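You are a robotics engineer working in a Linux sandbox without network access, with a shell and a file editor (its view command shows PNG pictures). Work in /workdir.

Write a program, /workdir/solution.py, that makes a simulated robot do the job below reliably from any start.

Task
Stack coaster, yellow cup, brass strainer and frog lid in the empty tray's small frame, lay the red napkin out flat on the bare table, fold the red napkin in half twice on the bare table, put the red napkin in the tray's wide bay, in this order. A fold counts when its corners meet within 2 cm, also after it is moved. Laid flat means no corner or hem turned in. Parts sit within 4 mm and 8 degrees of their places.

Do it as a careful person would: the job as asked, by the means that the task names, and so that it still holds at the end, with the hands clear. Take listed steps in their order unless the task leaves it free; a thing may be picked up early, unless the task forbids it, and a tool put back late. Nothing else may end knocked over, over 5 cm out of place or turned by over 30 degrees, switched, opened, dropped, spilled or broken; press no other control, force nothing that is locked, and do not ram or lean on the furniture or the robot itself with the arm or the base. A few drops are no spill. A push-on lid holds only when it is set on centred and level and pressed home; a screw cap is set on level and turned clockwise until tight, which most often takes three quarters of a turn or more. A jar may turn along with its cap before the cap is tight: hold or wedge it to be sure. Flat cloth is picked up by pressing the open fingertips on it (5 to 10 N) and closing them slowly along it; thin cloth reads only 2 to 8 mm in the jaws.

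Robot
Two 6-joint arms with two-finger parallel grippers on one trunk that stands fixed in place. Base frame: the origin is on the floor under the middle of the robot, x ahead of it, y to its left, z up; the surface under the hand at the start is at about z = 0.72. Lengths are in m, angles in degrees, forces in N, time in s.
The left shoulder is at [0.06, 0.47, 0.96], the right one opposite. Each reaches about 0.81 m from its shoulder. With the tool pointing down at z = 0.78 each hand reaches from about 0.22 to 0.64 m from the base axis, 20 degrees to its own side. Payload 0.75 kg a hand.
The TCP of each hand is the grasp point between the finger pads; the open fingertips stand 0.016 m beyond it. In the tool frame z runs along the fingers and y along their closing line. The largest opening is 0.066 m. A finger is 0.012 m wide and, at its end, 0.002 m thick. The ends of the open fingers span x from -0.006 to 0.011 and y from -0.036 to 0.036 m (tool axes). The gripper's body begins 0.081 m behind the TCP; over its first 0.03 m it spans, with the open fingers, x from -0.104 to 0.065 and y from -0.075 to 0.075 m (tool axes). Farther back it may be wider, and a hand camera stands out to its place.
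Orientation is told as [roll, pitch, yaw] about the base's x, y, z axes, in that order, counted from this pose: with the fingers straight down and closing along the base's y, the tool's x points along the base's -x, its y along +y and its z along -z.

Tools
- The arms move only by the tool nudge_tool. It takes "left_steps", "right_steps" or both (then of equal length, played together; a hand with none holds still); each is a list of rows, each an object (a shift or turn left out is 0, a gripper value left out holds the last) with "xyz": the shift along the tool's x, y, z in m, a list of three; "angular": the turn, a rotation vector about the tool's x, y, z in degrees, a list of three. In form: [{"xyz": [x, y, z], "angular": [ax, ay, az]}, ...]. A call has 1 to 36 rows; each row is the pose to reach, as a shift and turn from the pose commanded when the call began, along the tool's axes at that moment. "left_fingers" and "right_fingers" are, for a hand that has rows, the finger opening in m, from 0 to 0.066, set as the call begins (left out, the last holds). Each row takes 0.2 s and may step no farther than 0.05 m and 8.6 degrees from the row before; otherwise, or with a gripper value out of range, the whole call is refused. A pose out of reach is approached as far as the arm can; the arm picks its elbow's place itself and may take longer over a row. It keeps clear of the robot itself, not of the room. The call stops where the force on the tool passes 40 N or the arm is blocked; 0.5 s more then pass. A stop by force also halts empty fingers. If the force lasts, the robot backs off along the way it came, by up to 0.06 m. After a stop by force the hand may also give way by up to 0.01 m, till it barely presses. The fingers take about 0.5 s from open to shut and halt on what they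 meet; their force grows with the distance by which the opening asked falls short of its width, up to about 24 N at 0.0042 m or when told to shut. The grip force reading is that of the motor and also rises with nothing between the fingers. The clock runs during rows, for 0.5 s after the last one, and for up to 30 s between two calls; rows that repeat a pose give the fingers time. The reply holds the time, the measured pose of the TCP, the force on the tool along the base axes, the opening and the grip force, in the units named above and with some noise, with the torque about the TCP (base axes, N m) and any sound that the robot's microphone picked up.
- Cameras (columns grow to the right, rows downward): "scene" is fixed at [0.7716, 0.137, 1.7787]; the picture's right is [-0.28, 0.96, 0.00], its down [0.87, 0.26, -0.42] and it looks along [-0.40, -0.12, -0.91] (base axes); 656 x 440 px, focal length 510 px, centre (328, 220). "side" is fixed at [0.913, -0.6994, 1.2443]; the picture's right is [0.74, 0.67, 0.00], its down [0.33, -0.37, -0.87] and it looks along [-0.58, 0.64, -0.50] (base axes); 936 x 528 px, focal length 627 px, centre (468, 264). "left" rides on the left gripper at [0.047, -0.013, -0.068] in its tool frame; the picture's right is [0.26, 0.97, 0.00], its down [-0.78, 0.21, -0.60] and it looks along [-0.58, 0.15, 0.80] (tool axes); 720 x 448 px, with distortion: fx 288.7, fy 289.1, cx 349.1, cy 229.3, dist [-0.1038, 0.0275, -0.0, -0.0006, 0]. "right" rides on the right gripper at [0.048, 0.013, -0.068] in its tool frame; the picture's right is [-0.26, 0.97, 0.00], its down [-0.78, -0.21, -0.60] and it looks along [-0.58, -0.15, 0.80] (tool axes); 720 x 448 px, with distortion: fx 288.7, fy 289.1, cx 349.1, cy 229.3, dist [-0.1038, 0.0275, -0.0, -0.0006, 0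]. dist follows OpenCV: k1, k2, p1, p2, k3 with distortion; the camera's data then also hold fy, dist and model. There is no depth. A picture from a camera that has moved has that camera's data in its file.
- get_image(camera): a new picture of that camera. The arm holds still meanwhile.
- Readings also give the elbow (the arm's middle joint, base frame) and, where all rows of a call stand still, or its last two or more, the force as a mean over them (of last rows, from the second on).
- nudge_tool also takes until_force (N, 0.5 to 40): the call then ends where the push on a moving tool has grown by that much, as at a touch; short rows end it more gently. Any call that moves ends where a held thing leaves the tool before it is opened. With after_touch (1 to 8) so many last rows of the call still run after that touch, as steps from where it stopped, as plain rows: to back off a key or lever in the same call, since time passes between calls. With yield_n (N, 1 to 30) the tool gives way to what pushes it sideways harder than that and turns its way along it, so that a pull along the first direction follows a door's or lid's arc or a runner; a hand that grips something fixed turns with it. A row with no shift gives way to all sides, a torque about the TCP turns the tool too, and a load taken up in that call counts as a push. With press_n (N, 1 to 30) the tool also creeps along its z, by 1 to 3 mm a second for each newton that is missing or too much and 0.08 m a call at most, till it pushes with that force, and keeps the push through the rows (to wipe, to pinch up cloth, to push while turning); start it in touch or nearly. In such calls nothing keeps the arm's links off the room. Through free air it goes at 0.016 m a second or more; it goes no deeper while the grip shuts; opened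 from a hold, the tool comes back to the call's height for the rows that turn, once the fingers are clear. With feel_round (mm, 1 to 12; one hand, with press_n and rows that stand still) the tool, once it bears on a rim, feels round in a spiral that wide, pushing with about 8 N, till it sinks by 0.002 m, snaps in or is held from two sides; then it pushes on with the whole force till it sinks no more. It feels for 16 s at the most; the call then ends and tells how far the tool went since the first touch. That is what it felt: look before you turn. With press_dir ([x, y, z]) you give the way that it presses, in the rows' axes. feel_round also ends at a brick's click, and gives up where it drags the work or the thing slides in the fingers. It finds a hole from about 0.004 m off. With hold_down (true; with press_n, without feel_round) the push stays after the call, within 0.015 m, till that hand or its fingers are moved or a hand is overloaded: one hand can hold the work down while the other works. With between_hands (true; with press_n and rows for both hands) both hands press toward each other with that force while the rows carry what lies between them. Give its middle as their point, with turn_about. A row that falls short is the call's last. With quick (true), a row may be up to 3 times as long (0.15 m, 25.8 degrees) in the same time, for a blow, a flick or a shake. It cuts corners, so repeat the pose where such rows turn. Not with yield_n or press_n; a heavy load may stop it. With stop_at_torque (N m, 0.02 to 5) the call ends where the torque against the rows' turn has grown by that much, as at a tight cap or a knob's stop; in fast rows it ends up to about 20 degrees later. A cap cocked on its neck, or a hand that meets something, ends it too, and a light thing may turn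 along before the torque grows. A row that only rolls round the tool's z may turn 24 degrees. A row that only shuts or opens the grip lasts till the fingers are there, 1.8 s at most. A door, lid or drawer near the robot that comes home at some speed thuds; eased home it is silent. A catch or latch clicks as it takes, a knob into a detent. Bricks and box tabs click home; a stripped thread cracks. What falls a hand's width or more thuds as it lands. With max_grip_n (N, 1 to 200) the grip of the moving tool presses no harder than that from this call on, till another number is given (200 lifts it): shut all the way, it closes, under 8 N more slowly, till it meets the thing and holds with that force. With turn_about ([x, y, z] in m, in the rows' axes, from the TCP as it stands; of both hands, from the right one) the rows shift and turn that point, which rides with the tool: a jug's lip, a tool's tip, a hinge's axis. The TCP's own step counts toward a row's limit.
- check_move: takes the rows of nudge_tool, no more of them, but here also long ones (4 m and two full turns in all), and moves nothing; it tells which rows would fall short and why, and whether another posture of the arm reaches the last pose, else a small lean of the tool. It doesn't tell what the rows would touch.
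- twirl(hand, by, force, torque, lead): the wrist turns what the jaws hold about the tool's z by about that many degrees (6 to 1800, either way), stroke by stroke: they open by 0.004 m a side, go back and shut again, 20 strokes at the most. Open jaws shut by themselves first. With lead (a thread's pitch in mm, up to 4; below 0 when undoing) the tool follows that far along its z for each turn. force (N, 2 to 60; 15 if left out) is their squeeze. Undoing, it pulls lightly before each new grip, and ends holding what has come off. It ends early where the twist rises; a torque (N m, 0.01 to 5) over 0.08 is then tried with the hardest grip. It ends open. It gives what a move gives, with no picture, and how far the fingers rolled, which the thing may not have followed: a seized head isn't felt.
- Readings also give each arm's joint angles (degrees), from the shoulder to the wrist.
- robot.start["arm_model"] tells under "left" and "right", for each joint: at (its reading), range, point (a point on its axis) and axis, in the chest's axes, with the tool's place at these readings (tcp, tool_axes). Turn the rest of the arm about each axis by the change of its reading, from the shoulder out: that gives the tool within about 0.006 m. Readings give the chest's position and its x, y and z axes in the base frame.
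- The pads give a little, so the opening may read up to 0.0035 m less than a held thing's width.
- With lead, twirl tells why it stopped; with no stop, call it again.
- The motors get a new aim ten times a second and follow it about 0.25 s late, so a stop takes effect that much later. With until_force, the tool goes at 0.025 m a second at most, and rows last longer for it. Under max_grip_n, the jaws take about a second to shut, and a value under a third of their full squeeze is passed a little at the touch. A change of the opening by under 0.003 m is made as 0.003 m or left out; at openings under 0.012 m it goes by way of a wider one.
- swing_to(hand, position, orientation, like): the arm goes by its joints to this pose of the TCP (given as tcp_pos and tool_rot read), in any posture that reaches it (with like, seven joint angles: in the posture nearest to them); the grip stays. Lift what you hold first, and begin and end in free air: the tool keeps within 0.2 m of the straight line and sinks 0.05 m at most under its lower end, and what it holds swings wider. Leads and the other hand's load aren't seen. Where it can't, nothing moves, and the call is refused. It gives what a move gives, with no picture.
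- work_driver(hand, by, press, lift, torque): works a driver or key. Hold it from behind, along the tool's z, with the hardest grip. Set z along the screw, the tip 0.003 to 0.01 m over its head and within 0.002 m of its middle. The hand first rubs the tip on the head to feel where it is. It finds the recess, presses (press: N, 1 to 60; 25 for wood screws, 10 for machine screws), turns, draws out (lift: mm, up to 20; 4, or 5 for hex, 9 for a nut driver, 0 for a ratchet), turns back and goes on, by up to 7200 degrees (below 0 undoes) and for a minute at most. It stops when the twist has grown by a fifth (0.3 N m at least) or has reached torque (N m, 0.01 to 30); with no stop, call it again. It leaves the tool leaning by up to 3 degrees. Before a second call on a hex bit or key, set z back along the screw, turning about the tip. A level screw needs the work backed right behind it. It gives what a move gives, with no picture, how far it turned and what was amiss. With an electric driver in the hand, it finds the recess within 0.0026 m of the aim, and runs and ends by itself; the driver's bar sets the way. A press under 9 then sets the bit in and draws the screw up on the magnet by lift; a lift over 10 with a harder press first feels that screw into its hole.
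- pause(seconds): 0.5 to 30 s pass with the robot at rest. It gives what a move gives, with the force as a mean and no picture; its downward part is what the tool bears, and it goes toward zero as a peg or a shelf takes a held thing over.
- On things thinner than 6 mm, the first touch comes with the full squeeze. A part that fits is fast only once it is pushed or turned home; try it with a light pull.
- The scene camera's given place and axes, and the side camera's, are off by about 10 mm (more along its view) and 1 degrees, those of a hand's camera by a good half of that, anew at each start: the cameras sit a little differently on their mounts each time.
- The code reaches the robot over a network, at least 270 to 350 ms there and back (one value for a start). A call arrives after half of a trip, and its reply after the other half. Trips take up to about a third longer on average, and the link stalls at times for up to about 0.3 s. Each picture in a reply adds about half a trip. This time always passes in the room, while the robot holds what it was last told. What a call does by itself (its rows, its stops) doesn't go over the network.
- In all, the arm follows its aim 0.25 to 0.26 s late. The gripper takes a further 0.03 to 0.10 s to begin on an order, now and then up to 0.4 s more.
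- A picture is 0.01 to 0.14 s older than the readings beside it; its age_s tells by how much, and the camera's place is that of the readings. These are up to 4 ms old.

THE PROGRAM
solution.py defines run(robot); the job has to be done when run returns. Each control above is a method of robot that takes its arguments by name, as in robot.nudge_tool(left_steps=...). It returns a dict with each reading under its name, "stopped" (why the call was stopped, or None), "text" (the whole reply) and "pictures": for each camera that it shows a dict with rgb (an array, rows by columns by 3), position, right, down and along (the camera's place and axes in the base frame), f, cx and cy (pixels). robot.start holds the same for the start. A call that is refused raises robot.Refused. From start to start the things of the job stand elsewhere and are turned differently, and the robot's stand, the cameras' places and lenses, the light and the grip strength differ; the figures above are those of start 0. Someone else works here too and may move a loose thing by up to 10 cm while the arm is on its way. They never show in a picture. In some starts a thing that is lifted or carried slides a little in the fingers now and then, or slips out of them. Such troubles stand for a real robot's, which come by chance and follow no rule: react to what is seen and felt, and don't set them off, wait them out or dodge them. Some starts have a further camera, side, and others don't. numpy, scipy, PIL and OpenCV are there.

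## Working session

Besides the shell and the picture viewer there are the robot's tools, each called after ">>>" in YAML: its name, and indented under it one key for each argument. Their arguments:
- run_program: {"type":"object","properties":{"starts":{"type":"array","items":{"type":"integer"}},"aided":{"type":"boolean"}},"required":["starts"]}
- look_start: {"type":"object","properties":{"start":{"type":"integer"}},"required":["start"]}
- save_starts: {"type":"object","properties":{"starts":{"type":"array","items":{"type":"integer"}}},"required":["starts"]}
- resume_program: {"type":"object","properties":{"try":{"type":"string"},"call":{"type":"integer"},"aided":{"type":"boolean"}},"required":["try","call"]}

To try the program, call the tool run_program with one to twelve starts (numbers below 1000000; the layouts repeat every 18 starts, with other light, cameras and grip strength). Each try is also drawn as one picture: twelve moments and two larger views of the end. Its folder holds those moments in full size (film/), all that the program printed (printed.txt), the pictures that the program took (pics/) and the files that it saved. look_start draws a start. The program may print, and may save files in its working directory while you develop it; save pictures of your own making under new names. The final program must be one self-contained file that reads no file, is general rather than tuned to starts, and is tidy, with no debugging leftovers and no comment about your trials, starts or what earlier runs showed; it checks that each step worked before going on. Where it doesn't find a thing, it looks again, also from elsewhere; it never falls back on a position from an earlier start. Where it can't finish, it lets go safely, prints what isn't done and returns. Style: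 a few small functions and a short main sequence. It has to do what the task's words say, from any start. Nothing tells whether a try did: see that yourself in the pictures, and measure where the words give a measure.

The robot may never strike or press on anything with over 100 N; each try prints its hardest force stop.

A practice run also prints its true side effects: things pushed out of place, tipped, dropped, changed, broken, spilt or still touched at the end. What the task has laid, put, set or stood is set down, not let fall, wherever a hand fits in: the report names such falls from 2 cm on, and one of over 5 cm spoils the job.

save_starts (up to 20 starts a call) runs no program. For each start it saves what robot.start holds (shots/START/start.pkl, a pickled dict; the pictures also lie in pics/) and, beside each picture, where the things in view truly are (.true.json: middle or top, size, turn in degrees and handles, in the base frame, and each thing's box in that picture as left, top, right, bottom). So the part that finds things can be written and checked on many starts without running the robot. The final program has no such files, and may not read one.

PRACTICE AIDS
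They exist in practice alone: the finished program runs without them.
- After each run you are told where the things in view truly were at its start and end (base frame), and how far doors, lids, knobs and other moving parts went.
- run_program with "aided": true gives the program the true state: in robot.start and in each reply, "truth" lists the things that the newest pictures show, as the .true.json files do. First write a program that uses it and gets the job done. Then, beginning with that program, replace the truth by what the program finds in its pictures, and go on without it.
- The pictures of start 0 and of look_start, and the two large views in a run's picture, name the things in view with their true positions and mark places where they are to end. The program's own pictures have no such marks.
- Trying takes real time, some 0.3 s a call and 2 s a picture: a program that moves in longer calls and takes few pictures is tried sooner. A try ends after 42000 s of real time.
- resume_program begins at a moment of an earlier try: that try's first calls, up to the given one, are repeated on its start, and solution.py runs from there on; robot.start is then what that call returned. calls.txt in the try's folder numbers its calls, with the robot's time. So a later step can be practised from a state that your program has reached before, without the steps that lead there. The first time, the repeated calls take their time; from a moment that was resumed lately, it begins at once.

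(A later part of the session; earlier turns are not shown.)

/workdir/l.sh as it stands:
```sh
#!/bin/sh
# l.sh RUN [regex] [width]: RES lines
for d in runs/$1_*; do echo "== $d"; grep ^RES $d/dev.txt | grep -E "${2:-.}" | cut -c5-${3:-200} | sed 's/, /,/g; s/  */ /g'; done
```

```bash
cd /workdir; cat src/a_base*.py src/b1*.py src/b2*.py
```

```text
"""Stacks a guest tea set in its tray, then lays out, folds and stows the napkin.

The scene camera finds things and checks each step; the hand cameras calibrate the arms
and measure close up. A hand's pose is that of the point between its fingertips.
Lengths are in metres and angles in degrees unless a comment says otherwise.
"""
import copy
from collections import namedtuple
from contextlib import suppress
from functools import partial
from itertools import permutations, product, takewhile

import cv2
import numpy as np
from scipy import ndimage
from scipy.optimize import least_squares
from scipy.spatial.transform import Rotation

TABLE = 0.72                 # height of the table top
TIP = 0.016                  # fingertips beyond the TCP
OPEN = 0.066                 # largest finger opening
UP = np.array([0.0, 0.0, 1.0])


class Trouble(Exception):
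    """A step that could not be done."""


# ---------------------------------------------------------------- geometry

def turn(vector):
    """Rotation matrix of a rotation vector in radians."""
    return cv2.Rodrigues(np.asarray(vector, float))[0]


def frame(rotation=np.eye(3), position=(0, 0, 0)):
    pose = np.eye(4)
    pose[:3, :3], pose[:3, 3] = rotation, position
    return pose


def level(position, yaw=0.0):
    return frame(turn(UP * np.radians(yaw)), position)


def hand_pose(tip, yaw=0.0, lean=0.0):
    """Fingers down, closing across the heading yaw and leaning toward it."""
    return level(tip, yaw) @ frame(turn([0, -np.radians(lean), 0]) @ np.diag([-1.0, 1, -1]))


def aimed(target, yaw, lean, away):
    """A hand pose at a distance from the target, which then shows clear of the fingers in its camera."""
    return hand_pose(target, yaw, lean) @ frame(position=[0.3 * away - 0.014, 0, -away])


def shifted(pose, by):
    return frame(position=by) @ pose


def nudged(pose, change):
    """The pose after a shift and a turn (radians) about its own origin."""
    return frame(turn(change[3:]) @ pose[:3, :3], pose[:3, 3] + change[:3])


def tilted(pose, yaw, tilt):
    """The hand with its fingers swung toward a heading."""
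    return nudged(pose, np.r_[0, 0, 0, -toward(yaw + 90) * np.radians(tilt)])


def apply(pose, points):
    return np.asarray(points) @ pose[:3, :3].T + pose[:3, 3]


def gap(a, b):
    """Shift and rotation vector (radians) from pose a to pose b, in base axes."""
    return b[:3, 3] - a[:3, 3], Rotation.from_matrix(b[:3, :3] @ a[:3, :3].T).as_rotvec()


def between(a, b, share):
    shift, spin = gap(a, b)
    return frame(turn(spin * share) @ a[:3, :3], a[:3, 3] + shift * share)


def norm(v):
    return np.linalg.norm(v, axis=-1)


def dot(a, b):
    return np.sum(a * b, axis=-1)


def unit(v):
    return v / (norm(v)[..., None] + 1e-12)


def heading(v):
    return np.degrees(np.arctan2(v[1], v[0]))


def toward(yaw):
    return np.array([np.cos(np.radians(yaw)), np.sin(np.radians(yaw)), 0.0])


def wrap(angle, period=360):
    return (angle + period / 2) % period - period / 2


def at_height(point, height):
    return np.array([point[0], point[1], TABLE + height])


# ---------------------------------------------------------------- keeping clear

def hand_balls():
    """Balls that enclose a hand, fingers first: x, y, z and radius in its frame, and the side it opens to."""
    fingers = [(0, side * r / 2, -back, r, side) for back, r in ((.03, .009), (.055, .015), (.08, .021))
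               for side in (-1, 1)]
    rail = [(x, y, -.11, .017, 0) for x in (-.015, .015) for y in (-.06, -.03, 0, .03, .06)]
    camera = [(x, y, -.093, .016, 0) for x in (.04, .053) for y in (-.012, .012)]
    rest = [(-.05, 0, -.125, .025, 0), (-.085, 0, -.125, .028, 0), (-.085, 0, -.15, .025, 0),
            (0, 0, -.15, .04, 0), (0, 0, -.19, .04, 0)]
    return np.array(fingers + rail + camera + rest)


class Room:
    """What the arms must keep clear of, and how far poses fail to."""

    BALLS = hand_balls()
    RADII = np.r_[BALLS[:, 3], [.04] * 5]
    MARGIN = 0.007

    def __init__(self):
        self.boxes, self.edge = {}, None
        self.put("platform", [-.04, 0, .81], [.218, .62, .05])

    def put(self, name, middle, half, yaw=0.0):
        self.boxes[name] = (level(middle, yaw), np.array(half))

    def top_near(self, point, radius):
        """The height of the tallest thing on the table within a radius of a point."""
        return max([TABLE] + [pose[2, 3] + half[2] for pose, half in self.boxes.values() if norm(
            np.maximum(np.abs((point - pose[:3, 3]) @ pose[:3, :2]) - half[:2], 0)) <= radius])

    def bare(self, points, margin):
        """Whether all points lie on the bare table, with a margin to its edge and to the things on it."""
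        return all(point[0] > self.edge + margin and self.top_near(point, margin) == TABLE for point in points)

    def arm_strain(self, arm, poses, width, stretch=0):
        """For a stack of poses: the centres of the arm's balls, and by how much each limit is passed."""
        elbow, wrist, angles = arm.posture(poses)
        local = self.BALLS[:, :3] + np.outer(self.BALLS[:, 4], [0, width / 2, 0])
        hand = np.einsum("nij,kj->nki", poses[:, :3, :3], local) + poses[:, None, :3, 3]
        balls = np.hstack([hand, wrist[:, None] + (elbow - wrist)[:, None] * np.linspace(0, 1, 5)[:, None]])
        span = norm(wrist - arm.shoulder)[:, None]
        down, aside = angles[:, 1:2] * np.cos(np.radians(angles[:, :1])), angles[:, 1:2] * np.sin(np.radians(angles[:, :1]))
        over = [span - 0.57 - stretch, 0.2 - span, (np.abs(angles[:, 1:]) - [118, 162]) / 500, (29 - down - np.hypot(aside, 10)) / 500,
                (TABLE + self.MARGIN + self.RADII - balls[..., 2])[:, 6:]]
        for pose, half in self.boxes.values():
            beyond = np.abs((balls - pose[:3, 3]) @ pose[:3, :3]) - half
            over.append(self.RADII + self.MARGIN - norm(np.maximum(beyond, 0)) - np.minimum(beyond.max(-1), 0))
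        return balls, np.hstack(over)

    def strain(self, poses, widths, moving):
        """By how much the moving arms pass each limit, for stacks of poses of one or both arms."""
        parts = [self.arm_strain(arm, poses[arm], widths[arm]) for arm in poses]
        over = [part[1] for arm, part in zip(poses, parts) if arm in moving]
        if len(parts) == 2:
            apart = norm(parts[0][0][:, :, None] - parts[1][0][:, None]) - self.RADII - self.RADII[:, None]
            over.append((3 * self.MARGIN - apart.min(-1)) / 2)
        return np.maximum(np.hstack(over), 0)

    def ease(self, goals, widths, give, change=None):
        """Poses near the goals that pass no limit, the change that leads to them and the strain left.

        give tells, for each arm that may yield, how readily it does: the shift, then the turns
        about its heading, its closing line and the vertical.
        """
        scale = np.concatenate([np.r_[[g[0]] * 3, np.radians(g[1:])] for g in give.values()])
        last = np.zeros(len(scale)) if change is None else change
        change, probes = last, np.vstack([np.zeros(len(scale)), np.eye(len(scale)) * 0.01])

        def varied(changes):
            poses = {arm: np.repeat(goal[None], len(changes), 0) for arm, goal in goals.items()}
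            for arm, part in zip(give, np.split(changes * scale, len(give), 1)):
                axes = level([0, 0, 0], heading(goals[arm][:3, 1]) - 90)[:3, :3]
                tilt, spin = (Rotation.from_rotvec(part[:, 3:] * share @ axes.T) for share in ([1, 1, 0], [0, 0, 1]))
                poses[arm][:, :3, :3] = (spin * tilt).as_matrix() @ goals[arm][:3, :3]
                poses[arm][:, :3, 3] += part[:, :3]
            return poses

        for count in range(30):
            over = self.strain(varied(change + probes), widths, give) / 0.001
            slope = (over[1:] - over[0]) / 0.01
            step = np.linalg.solve(slope @ slope.T + np.eye(len(scale)), -slope @ over[0] - change + 0.5 * last)
            if norm(step) < 0.01:
                break
            change = change + step / max(1, norm(step) / (0.5 * 0.85 ** count))
        poses = varied(change[None])
        return {arm: poses[arm][0] for arm in give}, change, self.strain(poses, widths, give).max()


# ---------------------------------------------------------------- the robot

# How readily a hand yields, as Room.ease takes it.
FREE = (0.01, 15, 15, 15)    # empty, in the air
HELD = (0, 15, 20, 15)       # with cloth in its fingers
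LEVEL = (0, 0, 15, 4)        # both fingertips at one height


class Arm:
    """Kinematics of one arm, with its lag and the errors that its readings do not show."""

    JOINTS = [0, 1, 3, 4, 5, 6]
    # Spread of the errors: joint zeros (radians), base shift, camera shift and turn.
    SPREAD = np.array([.012, .008, .008, .04, .04, .05] + [.006] * 3 + [.004] * 3 + [.008] * 3)
    # How far friction lets each joint trail its command.
    PLAY = np.radians([.15, .65, .42, .1, .12, .1])

    def __init__(self, side, start):
        model, chest = start["arm_model"][side], np.array(start["chest position"])
        self.side = side
        self.zero = np.radians(model["at"])[self.JOINTS]
        self.limits = np.radians(model["range"])[self.JOINTS]
        self.points = np.array(model["point"])[self.JOINTS] + chest
        self.axes = unit(np.array(model["axis"])[self.JOINTS])
        tool = Rotation.from_matrix(np.array(model["tool_axes"]).T).as_matrix()
        self.tool = frame(tool, model["tcp"] + chest) @ frame(position=UP * TIP)
        self.shoulder = self.points[1]
        self.error, self.wood = np.zeros(len(self.SPREAD)), None
        self.floor = 0.0             # how high the fingertips seem to be when they touch the table
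        self.note(start)
        self.play = np.zeros(6)
        self.take_stock()

    def note(self, reply):
        angles = Rotation.from_euler("xyz", reply[self.side + "_tool_rot"], degrees=True)
        tcp = frame(angles.as_matrix() @ np.diag([-1.0, 1, -1]), reply[self.side + "_tcp_pos"])
        self.read = tcp @ frame(position=UP * TIP)
        self.joints = self.solve(self.read, np.radians(reply[self.side + "_joint angles"])[self.JOINTS])[0]
        self.width = reply[self.side + "_grip_width"]

    def take_stock(self):
        """Counts what the hand has missed so far as done, so that the next move makes up for it."""
        self.sent = self.chain(self.joints + self.play)[0]

    def chain(self, joints):
        """The hand's pose, and a point and the axis of each joint."""
        pose, points, axes = np.eye(4), [], []
        for point, axis, angle in zip(self.points, self.axes, joints - self.zero):
            points.append(apply(pose, point))
            axes.append(pose[:3, :3] @ axis)
            spin = turn(axis * angle)
            pose = pose @ frame(spin, point - spin @ point)
        return pose @ self.tool, np.array(points), np.array(axes)

    def solve(self, pose, joints):
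        """Joint angles near the given ones for a pose, and how far they miss it."""
        for _ in range(25):
            now, points, axes = self.chain(joints)
            miss = np.concatenate(gap(now, pose))
            if norm(miss) < 2e-5:
                break
            slope = np.hstack([np.cross(axes, now[:3, 3] - points), axes]).T
            step = slope.T @ np.linalg.solve(slope @ slope.T + 1e-4 * np.eye(6), miss)
            joints = np.clip(joints + step / max(1, 2 * norm(step)), *self.limits.T)
        return joints, norm(miss)

    def posture(self, poses):
        """For a stack of hand poses: elbows, wrists, and the wrist's swing, bend and roll in degrees."""
        fingers = poses[:, :3, 2]
        wrist = poses[:, :3, 3] - 0.216 * fingers
        span = norm(wrist - self.shoulder)[:, None]
        out = (wrist - self.shoulder) / span
        hinge = unit(np.cross(UP, out))
        along = (span ** 2 + 0.306 ** 2 - 0.3 ** 2) / (2 * span)
        elbow = self.shoulder + out * along + np.cross(out, hinge) * np.sqrt(np.maximum(0.306 ** 2 - along ** 2, 0))
        fore = unit(wrist - elbow)
        axis = unit(np.cross(fore, fingers))
        swing, roll, flat = (np.arctan2(dot(np.cross(a, b), about), dot(a, b)) for a, b, about in (
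            (hinge, axis, fore), (axis, poses[:, :3, 1], fingers), (hinge, poses[:, :3, 1], fingers)))
        bend = np.arccos(np.clip(dot(fore, fingers), -1, 1))
        return elbow, wrist, np.degrees([swing, bend, flat + wrap(roll - flat, 2 * np.pi)]).T

    def halfway(self, a, b):
        """A pose between two, on the way round that the wrist can roll."""
        outward = np.array([heading(pose[:3, 3] - self.shoulder) for pose in (a, b)])
        first, last = outward + wrap([heading(pose[:3, 1]) - 90 for pose in (a, b)] - outward)
        half = np.r_[0, 0, 0, UP * np.radians(last - first) / 2]
        return between(nudged(a, half), nudged(b, -half), 0.5)

    def true_pose(self, joints, error):
        return shifted(self.chain(joints + error[:6])[0], error[6:9])

    @property
    def pose(self):
        return self.true_pose(self.joints, self.error)

    @property
    def tip(self):
        return self.pose[:3, 3]

    def pressing(self, force):
        """The options that make a call press straight down."""
        return {"press_n": force, "press_dir": (-self.pose[2, :3]).tolist()}

    def outline(self):
        """Centres and radii of balls that cover the whole arm."""
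        elbow, wrist, _ = self.posture(self.pose[None])
        links = np.vstack([np.linspace(wrist[0], elbow[0], 12), np.linspace(elbow[0], self.shoulder, 10)])
        hand = Room.BALLS[:, :3] + np.outer(Room.BALLS[:, 4], [0, self.width / 2, 0])
        tips = [(0, side * self.width / 2, -back) for side in (-1, 1) for back in (.005, .017, .042)]
        return (np.vstack([apply(self.pose, np.vstack([hand, tips])), links]),
                np.r_[Room.BALLS[:, 3], [.005, .007, .012] * 2, [.03] * 12, [.045] * 10])

    def lead(self, poses):
        """Commands that take the hand truly through the poses, each with the joints' share of play."""
        joints, anchor, play, last, out = self.joints, self.joints, self.play, self.sent, []
        for pose in poses:
            joints = self.solve(shifted(pose, -self.error[6:9]), joints + self.error[:6])[0] - self.error[:6]
            moved = np.abs(joints - anchor) > 0.001
            play = np.where(moved, self.PLAY * np.sign(joints - anchor), play)
            anchor = np.where(moved, joints, anchor)
            command = self.chain(anchor + play)[0]
            shift, spin = gap(last, command)
            last = between(last, command, 1 / max(1, norm(shift) / 0.046, norm(spin) / 0.11))
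            out.append((last, play))
        return out

    def row(self, command):
        """The step from the last command to this one, as nudge_tool takes it."""
        step = frame(position=UP * TIP) @ np.linalg.inv(self.sent) @ command @ frame(position=-UP * TIP)
        return {"xyz": step[:3, 3].tolist(),
                "angular": Rotation.from_matrix(step[:3, :3]).as_rotvec(degrees=True).tolist()}


class Rig:
    """Both arms and the cameras."""

    def __init__(self, robot):
        self.robot = robot
        self.left, self.right = Arm("left", robot.start), Arm("right", robot.start)
        self.arms = (self.left, self.right)
        self.room, self.stand = Room(), Stand()

    def look(self, arm=None):
        """A new picture from a hand's camera, or else from the scene camera."""
        mount = arm or self.stand
        picture = self.robot.get_image(camera=mount.side)["pictures"][mount.side]
        return View(picture, mount, [other for other in self.arms if other is not arm])

    def strain(self, stations):
        """By how much both hands would pass their limits at these stations, all in all."""
        poses = {arm: np.array([station[arm] for station in stations]) for arm in self.arms}
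        return norm(self.room.strain(poses, {arm: arm.width for arm in self.arms}, self.arms).max(0))

    def ease(self, stations, give, grip=None):
        """The stations, changed so as to keep clear and in reach, and the worst strain that is left."""
        eased, change, worst = [], None, 0.0
        widths = {arm: arm.width if grip is None or arm not in stations[0] else grip for arm in self.arms}
        for goals in stations:
            poses, change, strain = self.room.ease(now(self.arms) | goals, widths, {arm: give for arm in goals}, change)
            eased.append(poses)
            worst = max(worst, strain)
        return eased, worst

    def steer(self, *stations, give=HELD, **options):
        """A move on which the hands turn aside as far as they must, and pass by a station that stops them."""
        way = fill([now(stations[0]), *stations], 0.04, 12)
        way, strain = self.ease(way, give, options.get("grip"))
        if strain > Room.MARGIN:
            raise Trouble("no clear way for the arms")
        for attempt in range(3):
            if self.move(*way, **options):
                return True
            reached = np.argmin([sum(norm(arm.tip - goal[:3, 3]) for arm, goal in goals.items()) for goals in way])
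            way = way[reached + 2:] or way[-1:]
        return False

    def travel(self, goals, over=0.13, give=FREE, speed=0.17, **options):
        """Takes the hands up to a height over the table, across and down to their goals."""
        def raised(pose):
            return shifted(pose, UP * max(0, TABLE + over - pose[2, 3]))

        first, last = ({arm: raised(poses[arm]) for arm in goals} for poses in (now(goals), goals))
        halfway = {arm: arm.halfway(first[arm], last[arm]) for arm in goals}
        return self.steer(first, halfway, last, goals, give=give, speed=speed, **options)

    def move(self, *stations, speed=0.14, grip=None, free=True, **options):
        """Takes the hands through stations, each a pose for every moving arm. True unless stopped.

        What a free move misses, the next one makes up for; not so where a touch may hold it back.
        """
        arms = list(stations[0])
        dense = fill([now(arms), *stations], 0.2 * speed, 5.0)
        plans = {arm: arm.lead([station[arm] for station in dense]) for arm in arms}
        for first in range(0, len(dense), 27):
            part = {arm: plan[first:first + 27] for arm, plan in plans.items()}
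            if not self.send({arm: [arm.row(pose) for pose, _ in plan] for arm, plan in part.items()}, grip, options):
                return False
            for arm, plan in part.items():
                arm.sent, arm.play = plan[-1]
        for arm in arms:
            if free:
                arm.take_stock()
        return True

    def send(self, rows, grip, options):
        call = dict(options)
        for arm in rows:
            call[arm.side + "_steps"] = rows[arm]
            if grip is not None:
                call[arm.side + "_fingers"] = float(grip)
        try:
            reply = self.robot.nudge_tool(**call)
        except self.robot.Refused as refusal:
            raise Trouble(f"a move was refused ({refusal})")
        short = bool(reply["stopped"]) or "out of reach" in reply["text"]
        for arm in self.arms:
            arm.note(reply)
            if reply["stopped"] or (arm in rows and (short or "press_n" in options)):
                arm.take_stock()
        return not short

    def lower(self, goals, hover=0.005, within=0.0012, point=(0, 0, 0)):
        """Stops over the goals to correct what a point of the hand misses, then goes down. False if held up."""
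        def off(arm):
            return norm(apply(arm.pose - goals[arm], point)[:2]) > within

        if not self.move(lifted(goals, hover), speed=0.045):
            return False
        for _ in range(4):
            if arms := list(filter(off, goals)):
                self.move({arm: shifted(goals[arm], UP * (arm.tip[2] - goals[arm][2, 3] - .0005)) for arm in arms})
        return self.move(goals, speed=0.02, free=False) and all(arm.tip[2] < goals[arm][2, 3] + .004 for arm in goals)

    def stay(self, arms, rows=1, grip=None, **options):
        self.send({arm: [{"xyz": [0, 0, 0]}] * rows for arm in arms}, grip, options)
        for arm in arms:
            arm.take_stock()

    def press(self, arm, force, rows, grip=None, **options):
        self.stay([arm], rows, grip, **arm.pressing(force), **options)


def now(arms):
    return {arm: arm.pose for arm in arms}


def lifted(poses, height):
    return {arm: shifted(pose, UP * height) for arm, pose in poses.items()}


def fill(stations, shift, spin):
    """The stations after the first, with more between them so that no step exceeds shift or spin."""
    dense = []
    for last, goals in zip(stations, stations[1:]):
        gaps = [gap(last[arm], goals[arm]) for arm in goals]
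        count = max(1, int(np.ceil(max(max(norm(s) / shift, np.degrees(norm(r)) / spin) for s, r in gaps))))
        dense += [{arm: between(last[arm], goals[arm], (k + 1) / count) for arm in goals} for k in range(count)]
    return dense
```

```bash
cd /workdir; cat dev/log3.py; ./l.sh 209 . 260; ./l.sh 210 . 260; cat tmp/ev.py; df -h . | tail -1
```

```text
def h_draw(r,rig,heap,site): c=tc(); log('RES heap',mm(c-site),tn())
wrapfn('draw_out',h_draw)
def rectof(o):
    (_,wh,a)=cv2.minAreaRect(o.rim[:,:2].astype(np.float32)); c=o.corners(); return mm(sorted(wh)),round(wrap(a,90)),round(o.area/wh[0]/wh[1],2),mm(norm(c-np.roll(c,1,0)))
_lo=look_over
def look_over(rig): HAS['view']=_lo(rig); return HAS['view']
def h_over(r,rig,h=None):
    HAS['ol']=r; log('RES  overview',round(r.area,4),*rectof(r),tn())
wrapfn('overview',h_over)
def h_close(r,rig,corners,w):
    c=tc(False); log('RES  close',r and [(a.side[0],nearest(c,t[0]),mm(t[0]-c[nearest(c,t[0])]),round(t[1])) for a,t in r.items()])
wrapfn('close_ups',h_close)
def h_sweep(r,rig,goals,w):
    c=tc(); c=c[HAS['o1']] if w>.06 else c
    log('RES  sweep',r,[(a.side[0],a.width,show(g),mm(a.tip-g[:3,3]),[mm((p-a.tip)@a.pose[:3,:3]) for p in c if norm(p-a.tip)<.05]) for a,g in goals.items()])
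wrapfn('sweep',h_sweep)
def h_spread(r,rig,site,half): c=tc(); log('RES  spread',*sides(c),mm(c[:,2]-TABLE),tn(),half,[a.width for a in rig.arms])
wrapfn('spread',h_spread)
def h_trail(r,rig,site): log('RES  curled',r)
wrapfn('trails_curled',h_trail)
def sv(t,**X):
    save(HAS['rig'],t,o1=HAS.get('o1'),**X)
    if P.get('stop')==t: raise Trouble('stop')
def h_lay(r,rig):
    r=HAS['ol'].corners(); c=tc(False); o=[nearest(c,p) for p in r]; HAS['o1']=[o[k] for k in (0,3,1,2)]; c=c[o]
    log('RES laid',o,mm(norm(c-np.roll(c,1,0))),mm(norm(c-np.roll(c,2,0))[:2]),mm(c[:,2]-TABLE),tn()); shot()
TOPS=[]
def top(view,mid,h=.003,r=.16):
    x,y=np.meshgrid(np.arange(r,-r,-r/150),np.arange(r,-r,-r/150),indexing='ij'); pts=np.dstack([x+mid[0],y+mid[1],0*x+TABLE+h])
    im=sample(view.rgb,view.project(pts)).copy(); TOPS.append(im); cv2.imwrite(f'top{len(TOPS):02d}.png',im[...,::-1])
def shot(): top(HAS['view'],HAS['ol'].middle)
def mtilt(a): return round(float(np.degrees(np.arcsin(a.pose[2,1]))),1)
def DBG(n,*a):
    rig=HAS['rig']
    if n=='before':
        goals,w=a; ax=unit(goals[rig.left][:3,1]*[1,1,0]); HAS['ax']=ax=ax*np.sign(ax[0]+ax[1]); c=HAS['c0']=tc(); L,R_=rig.arms; HAS['tl']={x:[mtilt(x)] for x in rig.arms}
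        HAS['own']=own=(L,L,R_,R_) if abs(ax[0])>.7 else [max(rig.arms,key=lambda x:goals[x][0,3])]*4; log('RES  before',mm([(c[i]-goals[x][:3,3])@ax for i,x in zip(HAS['o1'],own)]))
    if n=='stage':
        for x in rig.arms: HAS['tl'][x].append(mtilt(x))
        log('RES   st',[mm((x.tip-g[:3,3])@g[:3,:2]) for x,g in a[0].items()])
    if n=='land': log('RES   land',a[0].side[0],mm((a[0].tip-a[1][:3,3])@a[1][:3,:3]),mtilt(a[0]))
    if n=='drawn': log('RES  drawn',a[0].side[0],mm(a[1]))
    if n=='grips': log('RES  grips',a[0],mm([a[1],norm(a[2][0]-a[2][1])]))
    if n=='down': HAS['end']=a[0]; log('RES  down',a[0][:2].round(3),mm([norm(rig.left.tip-rig.right.tip)]),[show(x.pose) for x in rig.arms],[x.width for x in rig.arms])
def h_f1(r,rig):
    c=tc(); o=HAS['o1']; log('RES F1',r,'T-B left',mm(c[o[1]]-c[o[0]]),'right',mm(c[o[3]]-c[o[2]])); shot()
def h_pl(r,rig,goals,*_):
    c=tc(); ax=HAS['ax']; o=HAS['o1']; log('RES  tilts',*HAS['tl'].values())
    log('RES pinch',[round(a.width*1000,1) for a in rig.arms],'hand',mm([(a.tip-g[:3,3])@ax for a,g in goals.items()]),'moved',mm((c-HAS['c0'])[o]@ax),'now',mm([(c[i]-x.tip)@ax for i,x in zip(o,HAS['own'])]))
wrapfn('pinch_line',h_pl)
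_DBG=DBG
def EU(end,p): return mm(np.asarray(p)@end.axes.T)
def O4(c): o=HAS['o1']; return c[[o[0],o[1],o[3],o[2]]]   # bottom to top in the packet
def held_idx(end): return slice(2,4) if end.side>0 else slice(0,4)
def pics(rig,*arms):
    if P.get('pics',1):
        for a in arms: SPY[0].get_image(camera=a.side)
def DBG(n,*a):
    rig=HAS['rig']; _DBG(n,*a)
    if n=='end': end=a[0]; c=HAS['c0']=O4(tc()); log('RES end',end.side,mm(end.corner[:2]),round(end.yaw),EU(end,c-end.corner))
    if n=='crease': log('RES  crease',EU(a[0],a[1]-a[0].corner)[:2])
    if n=='pinched': end,A=a; c=O4(tc()); log('RES  pinched',A.width,show(A.pose),EU(end,A.tip-end.corner),'moved',EU(end,(c-HAS['c0'])[held_idx(end)]))
    if n=='sight': end,s=a; c=O4(tc(False)); log('RES  sight',s is not None and (EU(end,s-end.corner)[:2],[EU(end,p-s) for p in c if norm(p-s)<.05]))
    if n=='slide': end,B=a; c=O4(tc()); log('RES  slide',show(B.pose),jj(B),EU(end,lowtip(B)-end.corner),EU(end,c[held_idx(end)]-end.corner)); pics(rig,B)
    if n=='far':
        far=a[0]; c=O4(tc()); o=far.corner; log('RES  far',mm(o[:2]),'c',EU(far,c-o),'tips',[EU(far,x.tip-o) for x in rig.arms],[show(x.pose) for x in rig.arms],[x.width for x in rig.arms])
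    if n=='off': c=O4(tc()); o=at_height(c[:2].mean(0),0); log('RES  off',mm(o[:2]),mm(c-o),'tip',mm(a[0].tip-o))
    if n=='carry':
        c=O4(tc()); L=rig.left; log('RES  carry',a[0],L.width,show(L.pose),mm(L.tip-TRAY.place),[inhand(L,p) for p in c])
        if P.get('pics',1): SPY[0].get_image(camera='scene')
    if n=='taken':
        end,r=a; B=rig.arms[::end.side][1]; c=O4(tc()); pics(rig,B); log('RES  taken',r,[x.width for x in rig.arms],[inhand(B,p) for p in c[2 if end.side>0 else 0:]],r and mm([*end.bite[:2],end.span,end.ear]))
    if n=='hem': c=tc(False); log('RES  hem',a[0] and [(nearest(c,t[0]),int(1000*norm(t[0]-c[nearest(c,t[0])]))) for t in a[0].values()],mm((c-lay_site(rig.room))[:,:2]))
def h_room(r,rig): log('RES room',fin(tc()),mm(tc(False).mean(0)-TRAY.place))
wrapfn('make_room',h_room)
def h_drag(r,rig,p,by): log('RES  tow',mm(p[:2]),mm(by[:2]),mm(tc()[:,:2]))
wrapfn('tow',h_drag)
def fin(c): c=O4(c); return f"3D {wide(c)} xy {wide(c*[1,1,0])} {mm(c-at_height(c.mean(0),0))}"
def h_f2(r,rig): log('RES F2',r,fin(tc())); shot()
def h_stow(r,rig):
    top(HAS['view'],apply(TRAY.pose,[0,.02,0]),.01); c=tc(); t=SPY[0].T['red napkin']; g=(TRAY.place-tfoot(TRAY))*[1,1,0]; bay=apply(TRAY.pose,[0,.044,0])
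    b=(np.array(t['corners'])+g-bay)[:,:2]; log('RES STOW',fin(c),'box',mm(b.min(0)),mm(b.max(0)),tn())
def staged(name,hook,tag):
    wrapfn(name,hook); f=globals()[name]
    def g(rig,*a):
        r=f(rig,*a)
        sv(tag,args=a)
        return r
    globals()[name]=g
staged('lay_out',h_lay,'laid'); staged('fold_once',h_f1,'t1'); staged('fold_again',h_f2,'t2')
== runs/209_start86
Q dict(pics=0)
P {'pics': 0}
 overview 0.0364 [139,287] 0 0.91 [136,273,125,282] (0.51,0.737)
 overview 0.0365 [139,287] 0 0.91 [138,271,125,282] (0.51,0.737)
end 1 [446,-59] 89 [[276,-7,1],[286,-9,7],[7,-5,9],[0,-3,7]]
 crease [-18,127]
 pinched 0.002 hd-91 t41>-32 [1,110,7] moved [[3,-5,1],[3,-4,1]]
 sight ([-1,-12],[[10,2,10],[3,4,7]])
 slide hd-4 t56>128 [64,72,-14] [-5,104,16] [[2,2,8],[-5,4,6]]
 slide hd1 t55>126 [65,68,-13] [27,104,7] [[2,2,8],[-6,5,7]]
 slide hd-1 t49>97 [72,45,-18] [29,25,-1] [[13,-1,28],[8,-1,28]]
 taken True [0.002,0.002] [[-12,5,-31],[-12,3,-36]] [30,25,97,38]
 sight ([-19,-54],[[8,5,1],[0,0,7]])
 far [508,49] c [[-8,5,1],[0,0,7],[-209,74,103],[-211,79,105]] tips [[-196,174,73],[-189,79,76]] ['hd-36 t35>-37','hd0 t45>76'] [0.002,0.002]
 sight ([-14,4],[[10,3,1],[0,1,7]])
 far [504,64] c [[-10,3,1],[0,1,7],[-123,16,98],[-126,20,102]] tips [[-101,112,87],[-112,22,67]] ['hd5 t32>-35','hd0 t28>68'] [0.002,0.002]
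 sight ([-1,0],[[10,3,1],[0,2,8]])
 far [505,65] c [[-10,3,1],[0,2,8],[-63,20,56],[-65,22,60]] tips [[-36,121,37],[-58,24,24]] ['hd42 t33>-35','hd-0 t17>53'] [0.002,0.002]
 far [505,65] c [[-10,3,1],[0,2,10],[-59,24,43],[-61,25,48]] tips [[-25,118,17],[-55,26,12]] ['hd49 t32>-31','hd1 t19>44'] [0.002,0.002]
 off [502,60] [[-1,-5,1],[0,5,9],[-22,-43,42],[-20,-64,37]] tip [-24,-50,11]
 off [502,60] [[-1,-5,1],[1,5,6],[-10,-6,4],[-7,-8,4]] tip [-19,-10,14]
 overview 0.0184 [139,145] -3 0.91 [136,132,136,141] (0.26,0.74)
F2 True 3D 15 xy 15 [[3,-1,1],[5,9,6],[-6,-2,4],[-3,-4,4]]
state t2 276
 overview 0.0184 [139,145] -3 0.91 [136,132,134,141] (0.26,0.74)
 overview 0.0184 [139,145] -3 0.91 [136,132,134,141] (0.26,0.74)
room 3D 15 xy 15 [[3,-1,1],[5,9,6],[-6,-2,4],[-3,-4,4]] [112,-360,4]
 overview 0.0184 [139,145] -3 0.91 [136,132,134,141] (0.26,0.74)
end -1 [501,61] -94 [[6,0,1],[-4,-2,6],[7,9,4],[9,5,4]]
 crease [7,138]
 pinched 0.0027 hd87 t44>26 [41,111,5] moved [[6,-16,0],[6,-17,0],[6,-17,0],[6,-15,0]]
 sight ([0,-20],[[11,3,1],[1,2,6],[13,12,4],[16,11,4]])
 slide hd42 t53>-84 [96,37,-18] [-10,113,17] [[11,4,1],[1,1,5],[13,12,4],[16,11,4]]
 slide hd42 t52>-83 [98,33,-16] [31,112,6] [[11,4,1],[1,2,5],[13,13,4],[16,12,4]]
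 slide hd-3 t57>-82 [90,38,-36] [34,25,3] [[19,-3,12],[13,-4,23],[21,9,16],[24,10,16]]
 taken True [0.003,0.002] [[-27,7,-14],[-30,-1,-25],[-15,1,-17],[-13,-1,-13]] [35,25,106,35]
 carry up 0.003 hd-49 t29>-48 [26,-449,193] [[-28,5,-14],[-30,1,-24],[-15,0,-15],[-13,-1,-10]]
 carry lay 0.003 hd-135 t30>-137 [-102,128,202] [[-30,7,-15],[-33,3,-25],[-15,0,-18],[-13,-1,-13]]
 carry lay 0.003 hd-125 t25>-127 [-32,59,98] [[-30,6,-16],[-34,2,-26],[-15,0,-18],[-13,-1,-14]]
 carry lay 0.003 hd-100 t15>-99 [33,-5,29] [[-30,5,-17],[-32,-1,-28],[-15,-1,-18],[-13,-1,-13]]
 off [421,391] [[5,-2,53],[-5,2,62],[4,10,45],[4,8,41]] tip [-1,20,29]
 off [464,372] [[-4,1,7],[4,-1,14],[-12,18,9],[-19,22,15]] tip [-3,30,31]
 overview 0.0204 [151,152] -11 0.89 [124,138,146,148] (0.28,0.748)
STOW 3D 31 xy 31 [[4,-9,7],[12,-10,14],[-4,8,9],[-11,12,15]] box [-60,-89] [99,80] (0.28,0.748)
== runs/210_start86
Q dict(pics=0,deep3=.007)
P {'pics': 0,'deep3': 0.007}
 overview 0.0364 [139,287] 0 0.91 [136,273,125,282] (0.51,0.737)
 overview 0.0365 [139,287] 0 0.91 [138,271,125,282] (0.51,0.737)
end 1 [446,-59] 89 [[276,-7,1],[286,-9,7],[7,-5,9],[0,-3,7]]
 crease [-18,127]
 pinched 0.0022 hd-90 t40>-33 [4,104,8] moved [[1,-2,1],[0,-1,-1]]
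 sight ([-4,-7],[[10,1,8],[3,3,5]])
 slide hd-5 t54>130 [61,72,-8] [-4,94,17] [[1,5,6],[-7,9,4]]
 slide hd-2 t52>128 [61,69,-7] [27,94,6] [[3,7,7],[-6,12,7]]
 slide hd-1 t45>97 [66,44,-13] [29,22,-1] [[17,-2,28],[11,1,30]]
 taken True [0.002,0.002] [[-17,4,-29],[-15,2,-35]] [30,22,90,34]
 sight ([-23,-51],[[9,5,1],[0,1,7]])
 far [506,53] c [[-9,5,1],[0,1,7],[-212,63,99],[-219,69,100]] tips [[-196,153,70],[-194,74,72]] ['hd-36 t36>-36','hd0 t45>76'] [0.002,0.002]
 sight ([-13,4],[[9,3,1],[-1,1,7]])
 far [502,66] c [[-9,3,1],[1,1,7],[-118,3,106],[-125,7,110]] tips [[-99,100,93],[-108,12,76]] ['hd6 t32>-36','hd-0 t28>68'] [0.002,0.002]
 sight ([0,-1],[[9,4,1],[-1,2,8]])
 far [503,66] c [[-9,4,1],[1,2,8],[-54,8,55],[-60,13,61]] tips [[-30,106,39],[-51,15,23]] ['hd40 t33>-32','hd1 t21>48'] [0.002,0.002]
 far [503,66] c [[-12,2,1],[-3,-1,9],[-50,8,45],[-56,13,51]] tips [[-21,100,17],[-46,15,14]] ['hd46 t35>-27','hd0 t22>47'] [0.002,0.002]
 off [503,59] [[-1,-4,1],[2,5,8],[-1,-30,45],[0,-54,43]] tip [-14,-39,13]
 off [504,60] [[-3,-4,1],[2,5,1],[9,8,1],[10,7,2]] tip [-10,7,26]
 overview 0.019 [140,149] -9 0.91 [145,111,137,136] (0.27,0.746)
F2 True 3D 17 xy 17 [[-8,-8,1],[-3,1,1],[4,4,1],[5,3,2]]
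state t2 276
 overview 0.019 [140,149] -9 0.91 [145,111,137,136] (0.27,0.746)
 overview 0.019 [140,149] -9 0.91 [145,111,137,136] (0.27,0.746)
room 3D 17 xy 17 [[-8,-8,1],[-3,1,1],[4,4,1],[5,3,2]] [123,-353,1]
 overview 0.019 [140,149] -9 0.91 [145,111,137,136] (0.27,0.746)
end -1 [512,63] -102 [[10,9,1],[0,6,1],[-5,0,1],[-4,-1,2]]
 crease [-1,146]
 pinched 0.0022 hd78 t44>17 [35,126,4] moved [[2,-10,-1],[2,-10,0],[3,-10,0],[2,-8,0]]
 sight ([-5,-10],[[17,10,0],[7,7,1],[2,1,1],[3,1,2]])
 slide hd13 t55>-90 [91,45,-37] [-9,114,15] [[17,10,1],[7,7,1],[0,2,1],[-1,1,1]]
 slide hd18 t55>-92 [92,43,-31] [31,115,4] [[17,10,0],[7,7,1],[-2,4,1],[-2,3,1]]
 slide hd-11 t57>-90 [82,46,-34] [37,27,5] [[53,-39,1],[42,-44,7],[9,-2,13],[9,-2,25]]
 taken True [0.0027,0.0015] [[-62,4,31],[-59,12,2],[-31,8,-25],[-32,1,-31]] [38,27,108,38]
 carry up 0.0027 hd-12 t30>-12 [40,-369,183] [[-14,-43,171],[-61,-10,2],[-33,1,-27],[-32,-6,-32]]
 carry lay 0.0027 hd0 t29>-7 [-5,-27,156] [[-31,-13,173],[-62,-2,1],[-32,1,-28],[-31,-6,-34]]
 carry lay 0.0027 hd-0 t32>-64 [36,37,101] [[-53,-31,143],[-56,19,1],[-30,2,-26],[-30,-7,-33]]
 carry lay 0.0027 hd0 t42>-72 [43,82,28] [[-53,-90,119],[-53,20,-1],[-31,2,-25],[-30,-5,-32]]
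 off [496,442] [[10,-81,6],[-10,81,25],[-41,92,7],[-42,90,12]] tip [-77,88,65]
 overview 0.0252 [174,214] 8 0.68 [143,216,76,168] (0.35,0.762)
STOW 3D 180 xy 180 [[31,-127,6],[11,35,25],[-20,47,7],[-21,45,12]] box [-42,-109] [120,89] (0.35,0.762)
Trouble the napkin has come unfolded
import sys,glob,re
from PIL import Image,ImageDraw
import numpy as np
# ev.py RUN 'starts' 'event' 'which occurrences' camera offset cols box gamma: the picture of a camera next to log events
run,starts,ev,which,cam=sys.argv[1:6]; off=int(sys.argv[6]); cols=int(sys.argv[7]); box=eval(sys.argv[8]) if len(sys.argv)>8 else None; g=float(sys.argv[9]) if len(sys.argv)>9 else .75
ims=[]
for s in starts.split():
    d=f'runs/{run}_start{s}'; L=open(d+'/dev.txt').read().split('\n'); F=sorted([f for f in glob.glob(d+'/pics/*.png') if '/000_' not in f],key=lambda f:int(f.split('/')[-1].split('_')[0]))
    pl=[i for i,l in enumerate(L) if re.match(r'#\d+ pic',l)]; F=F[-len(pl):]; C=[(i,f) for i,f in zip(pl,F) if re.search(cam,f.split('/')[-1])]
    E=[i for i,l in enumerate(L) if re.match(r'RES +'+ev,l)]
    for w in map(int,which.split()):
        if w>=len(E) or -w>len(E): ims.append(None); continue
        k=sum(i<E[w] for i,_ in C)-1+off; ims.append((s,C[k][1]) if 0<=k<len(C) else None)
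f0=[x for x in ims if x][0][1]; b=box or (0,0,*Image.open(f0).size); w=1500//cols; h=w*(b[3]-b[1])//(b[2]-b[0]); W=Image.new('RGB',(w*cols,h*((len(ims)+cols-1)//cols)))
for i,x in enumerate(ims):
    if not x: continue
    m=Image.fromarray(((np.asarray(Image.open(x[1]).convert('RGB').crop(box).resize((w,h),Image.LANCZOS))/255.)**g*255).astype('uint8')); ImageDraw.Draw(m).text((3,3),x[0]+':'+x[1].split('/')[-1][:-4],fill=(0,255,0)); W.paste(m,(i%cols*w,i//cols*h))
W.save('tmp/v.png')
/dev/vda        252G  4.8G   77G   6% /
```

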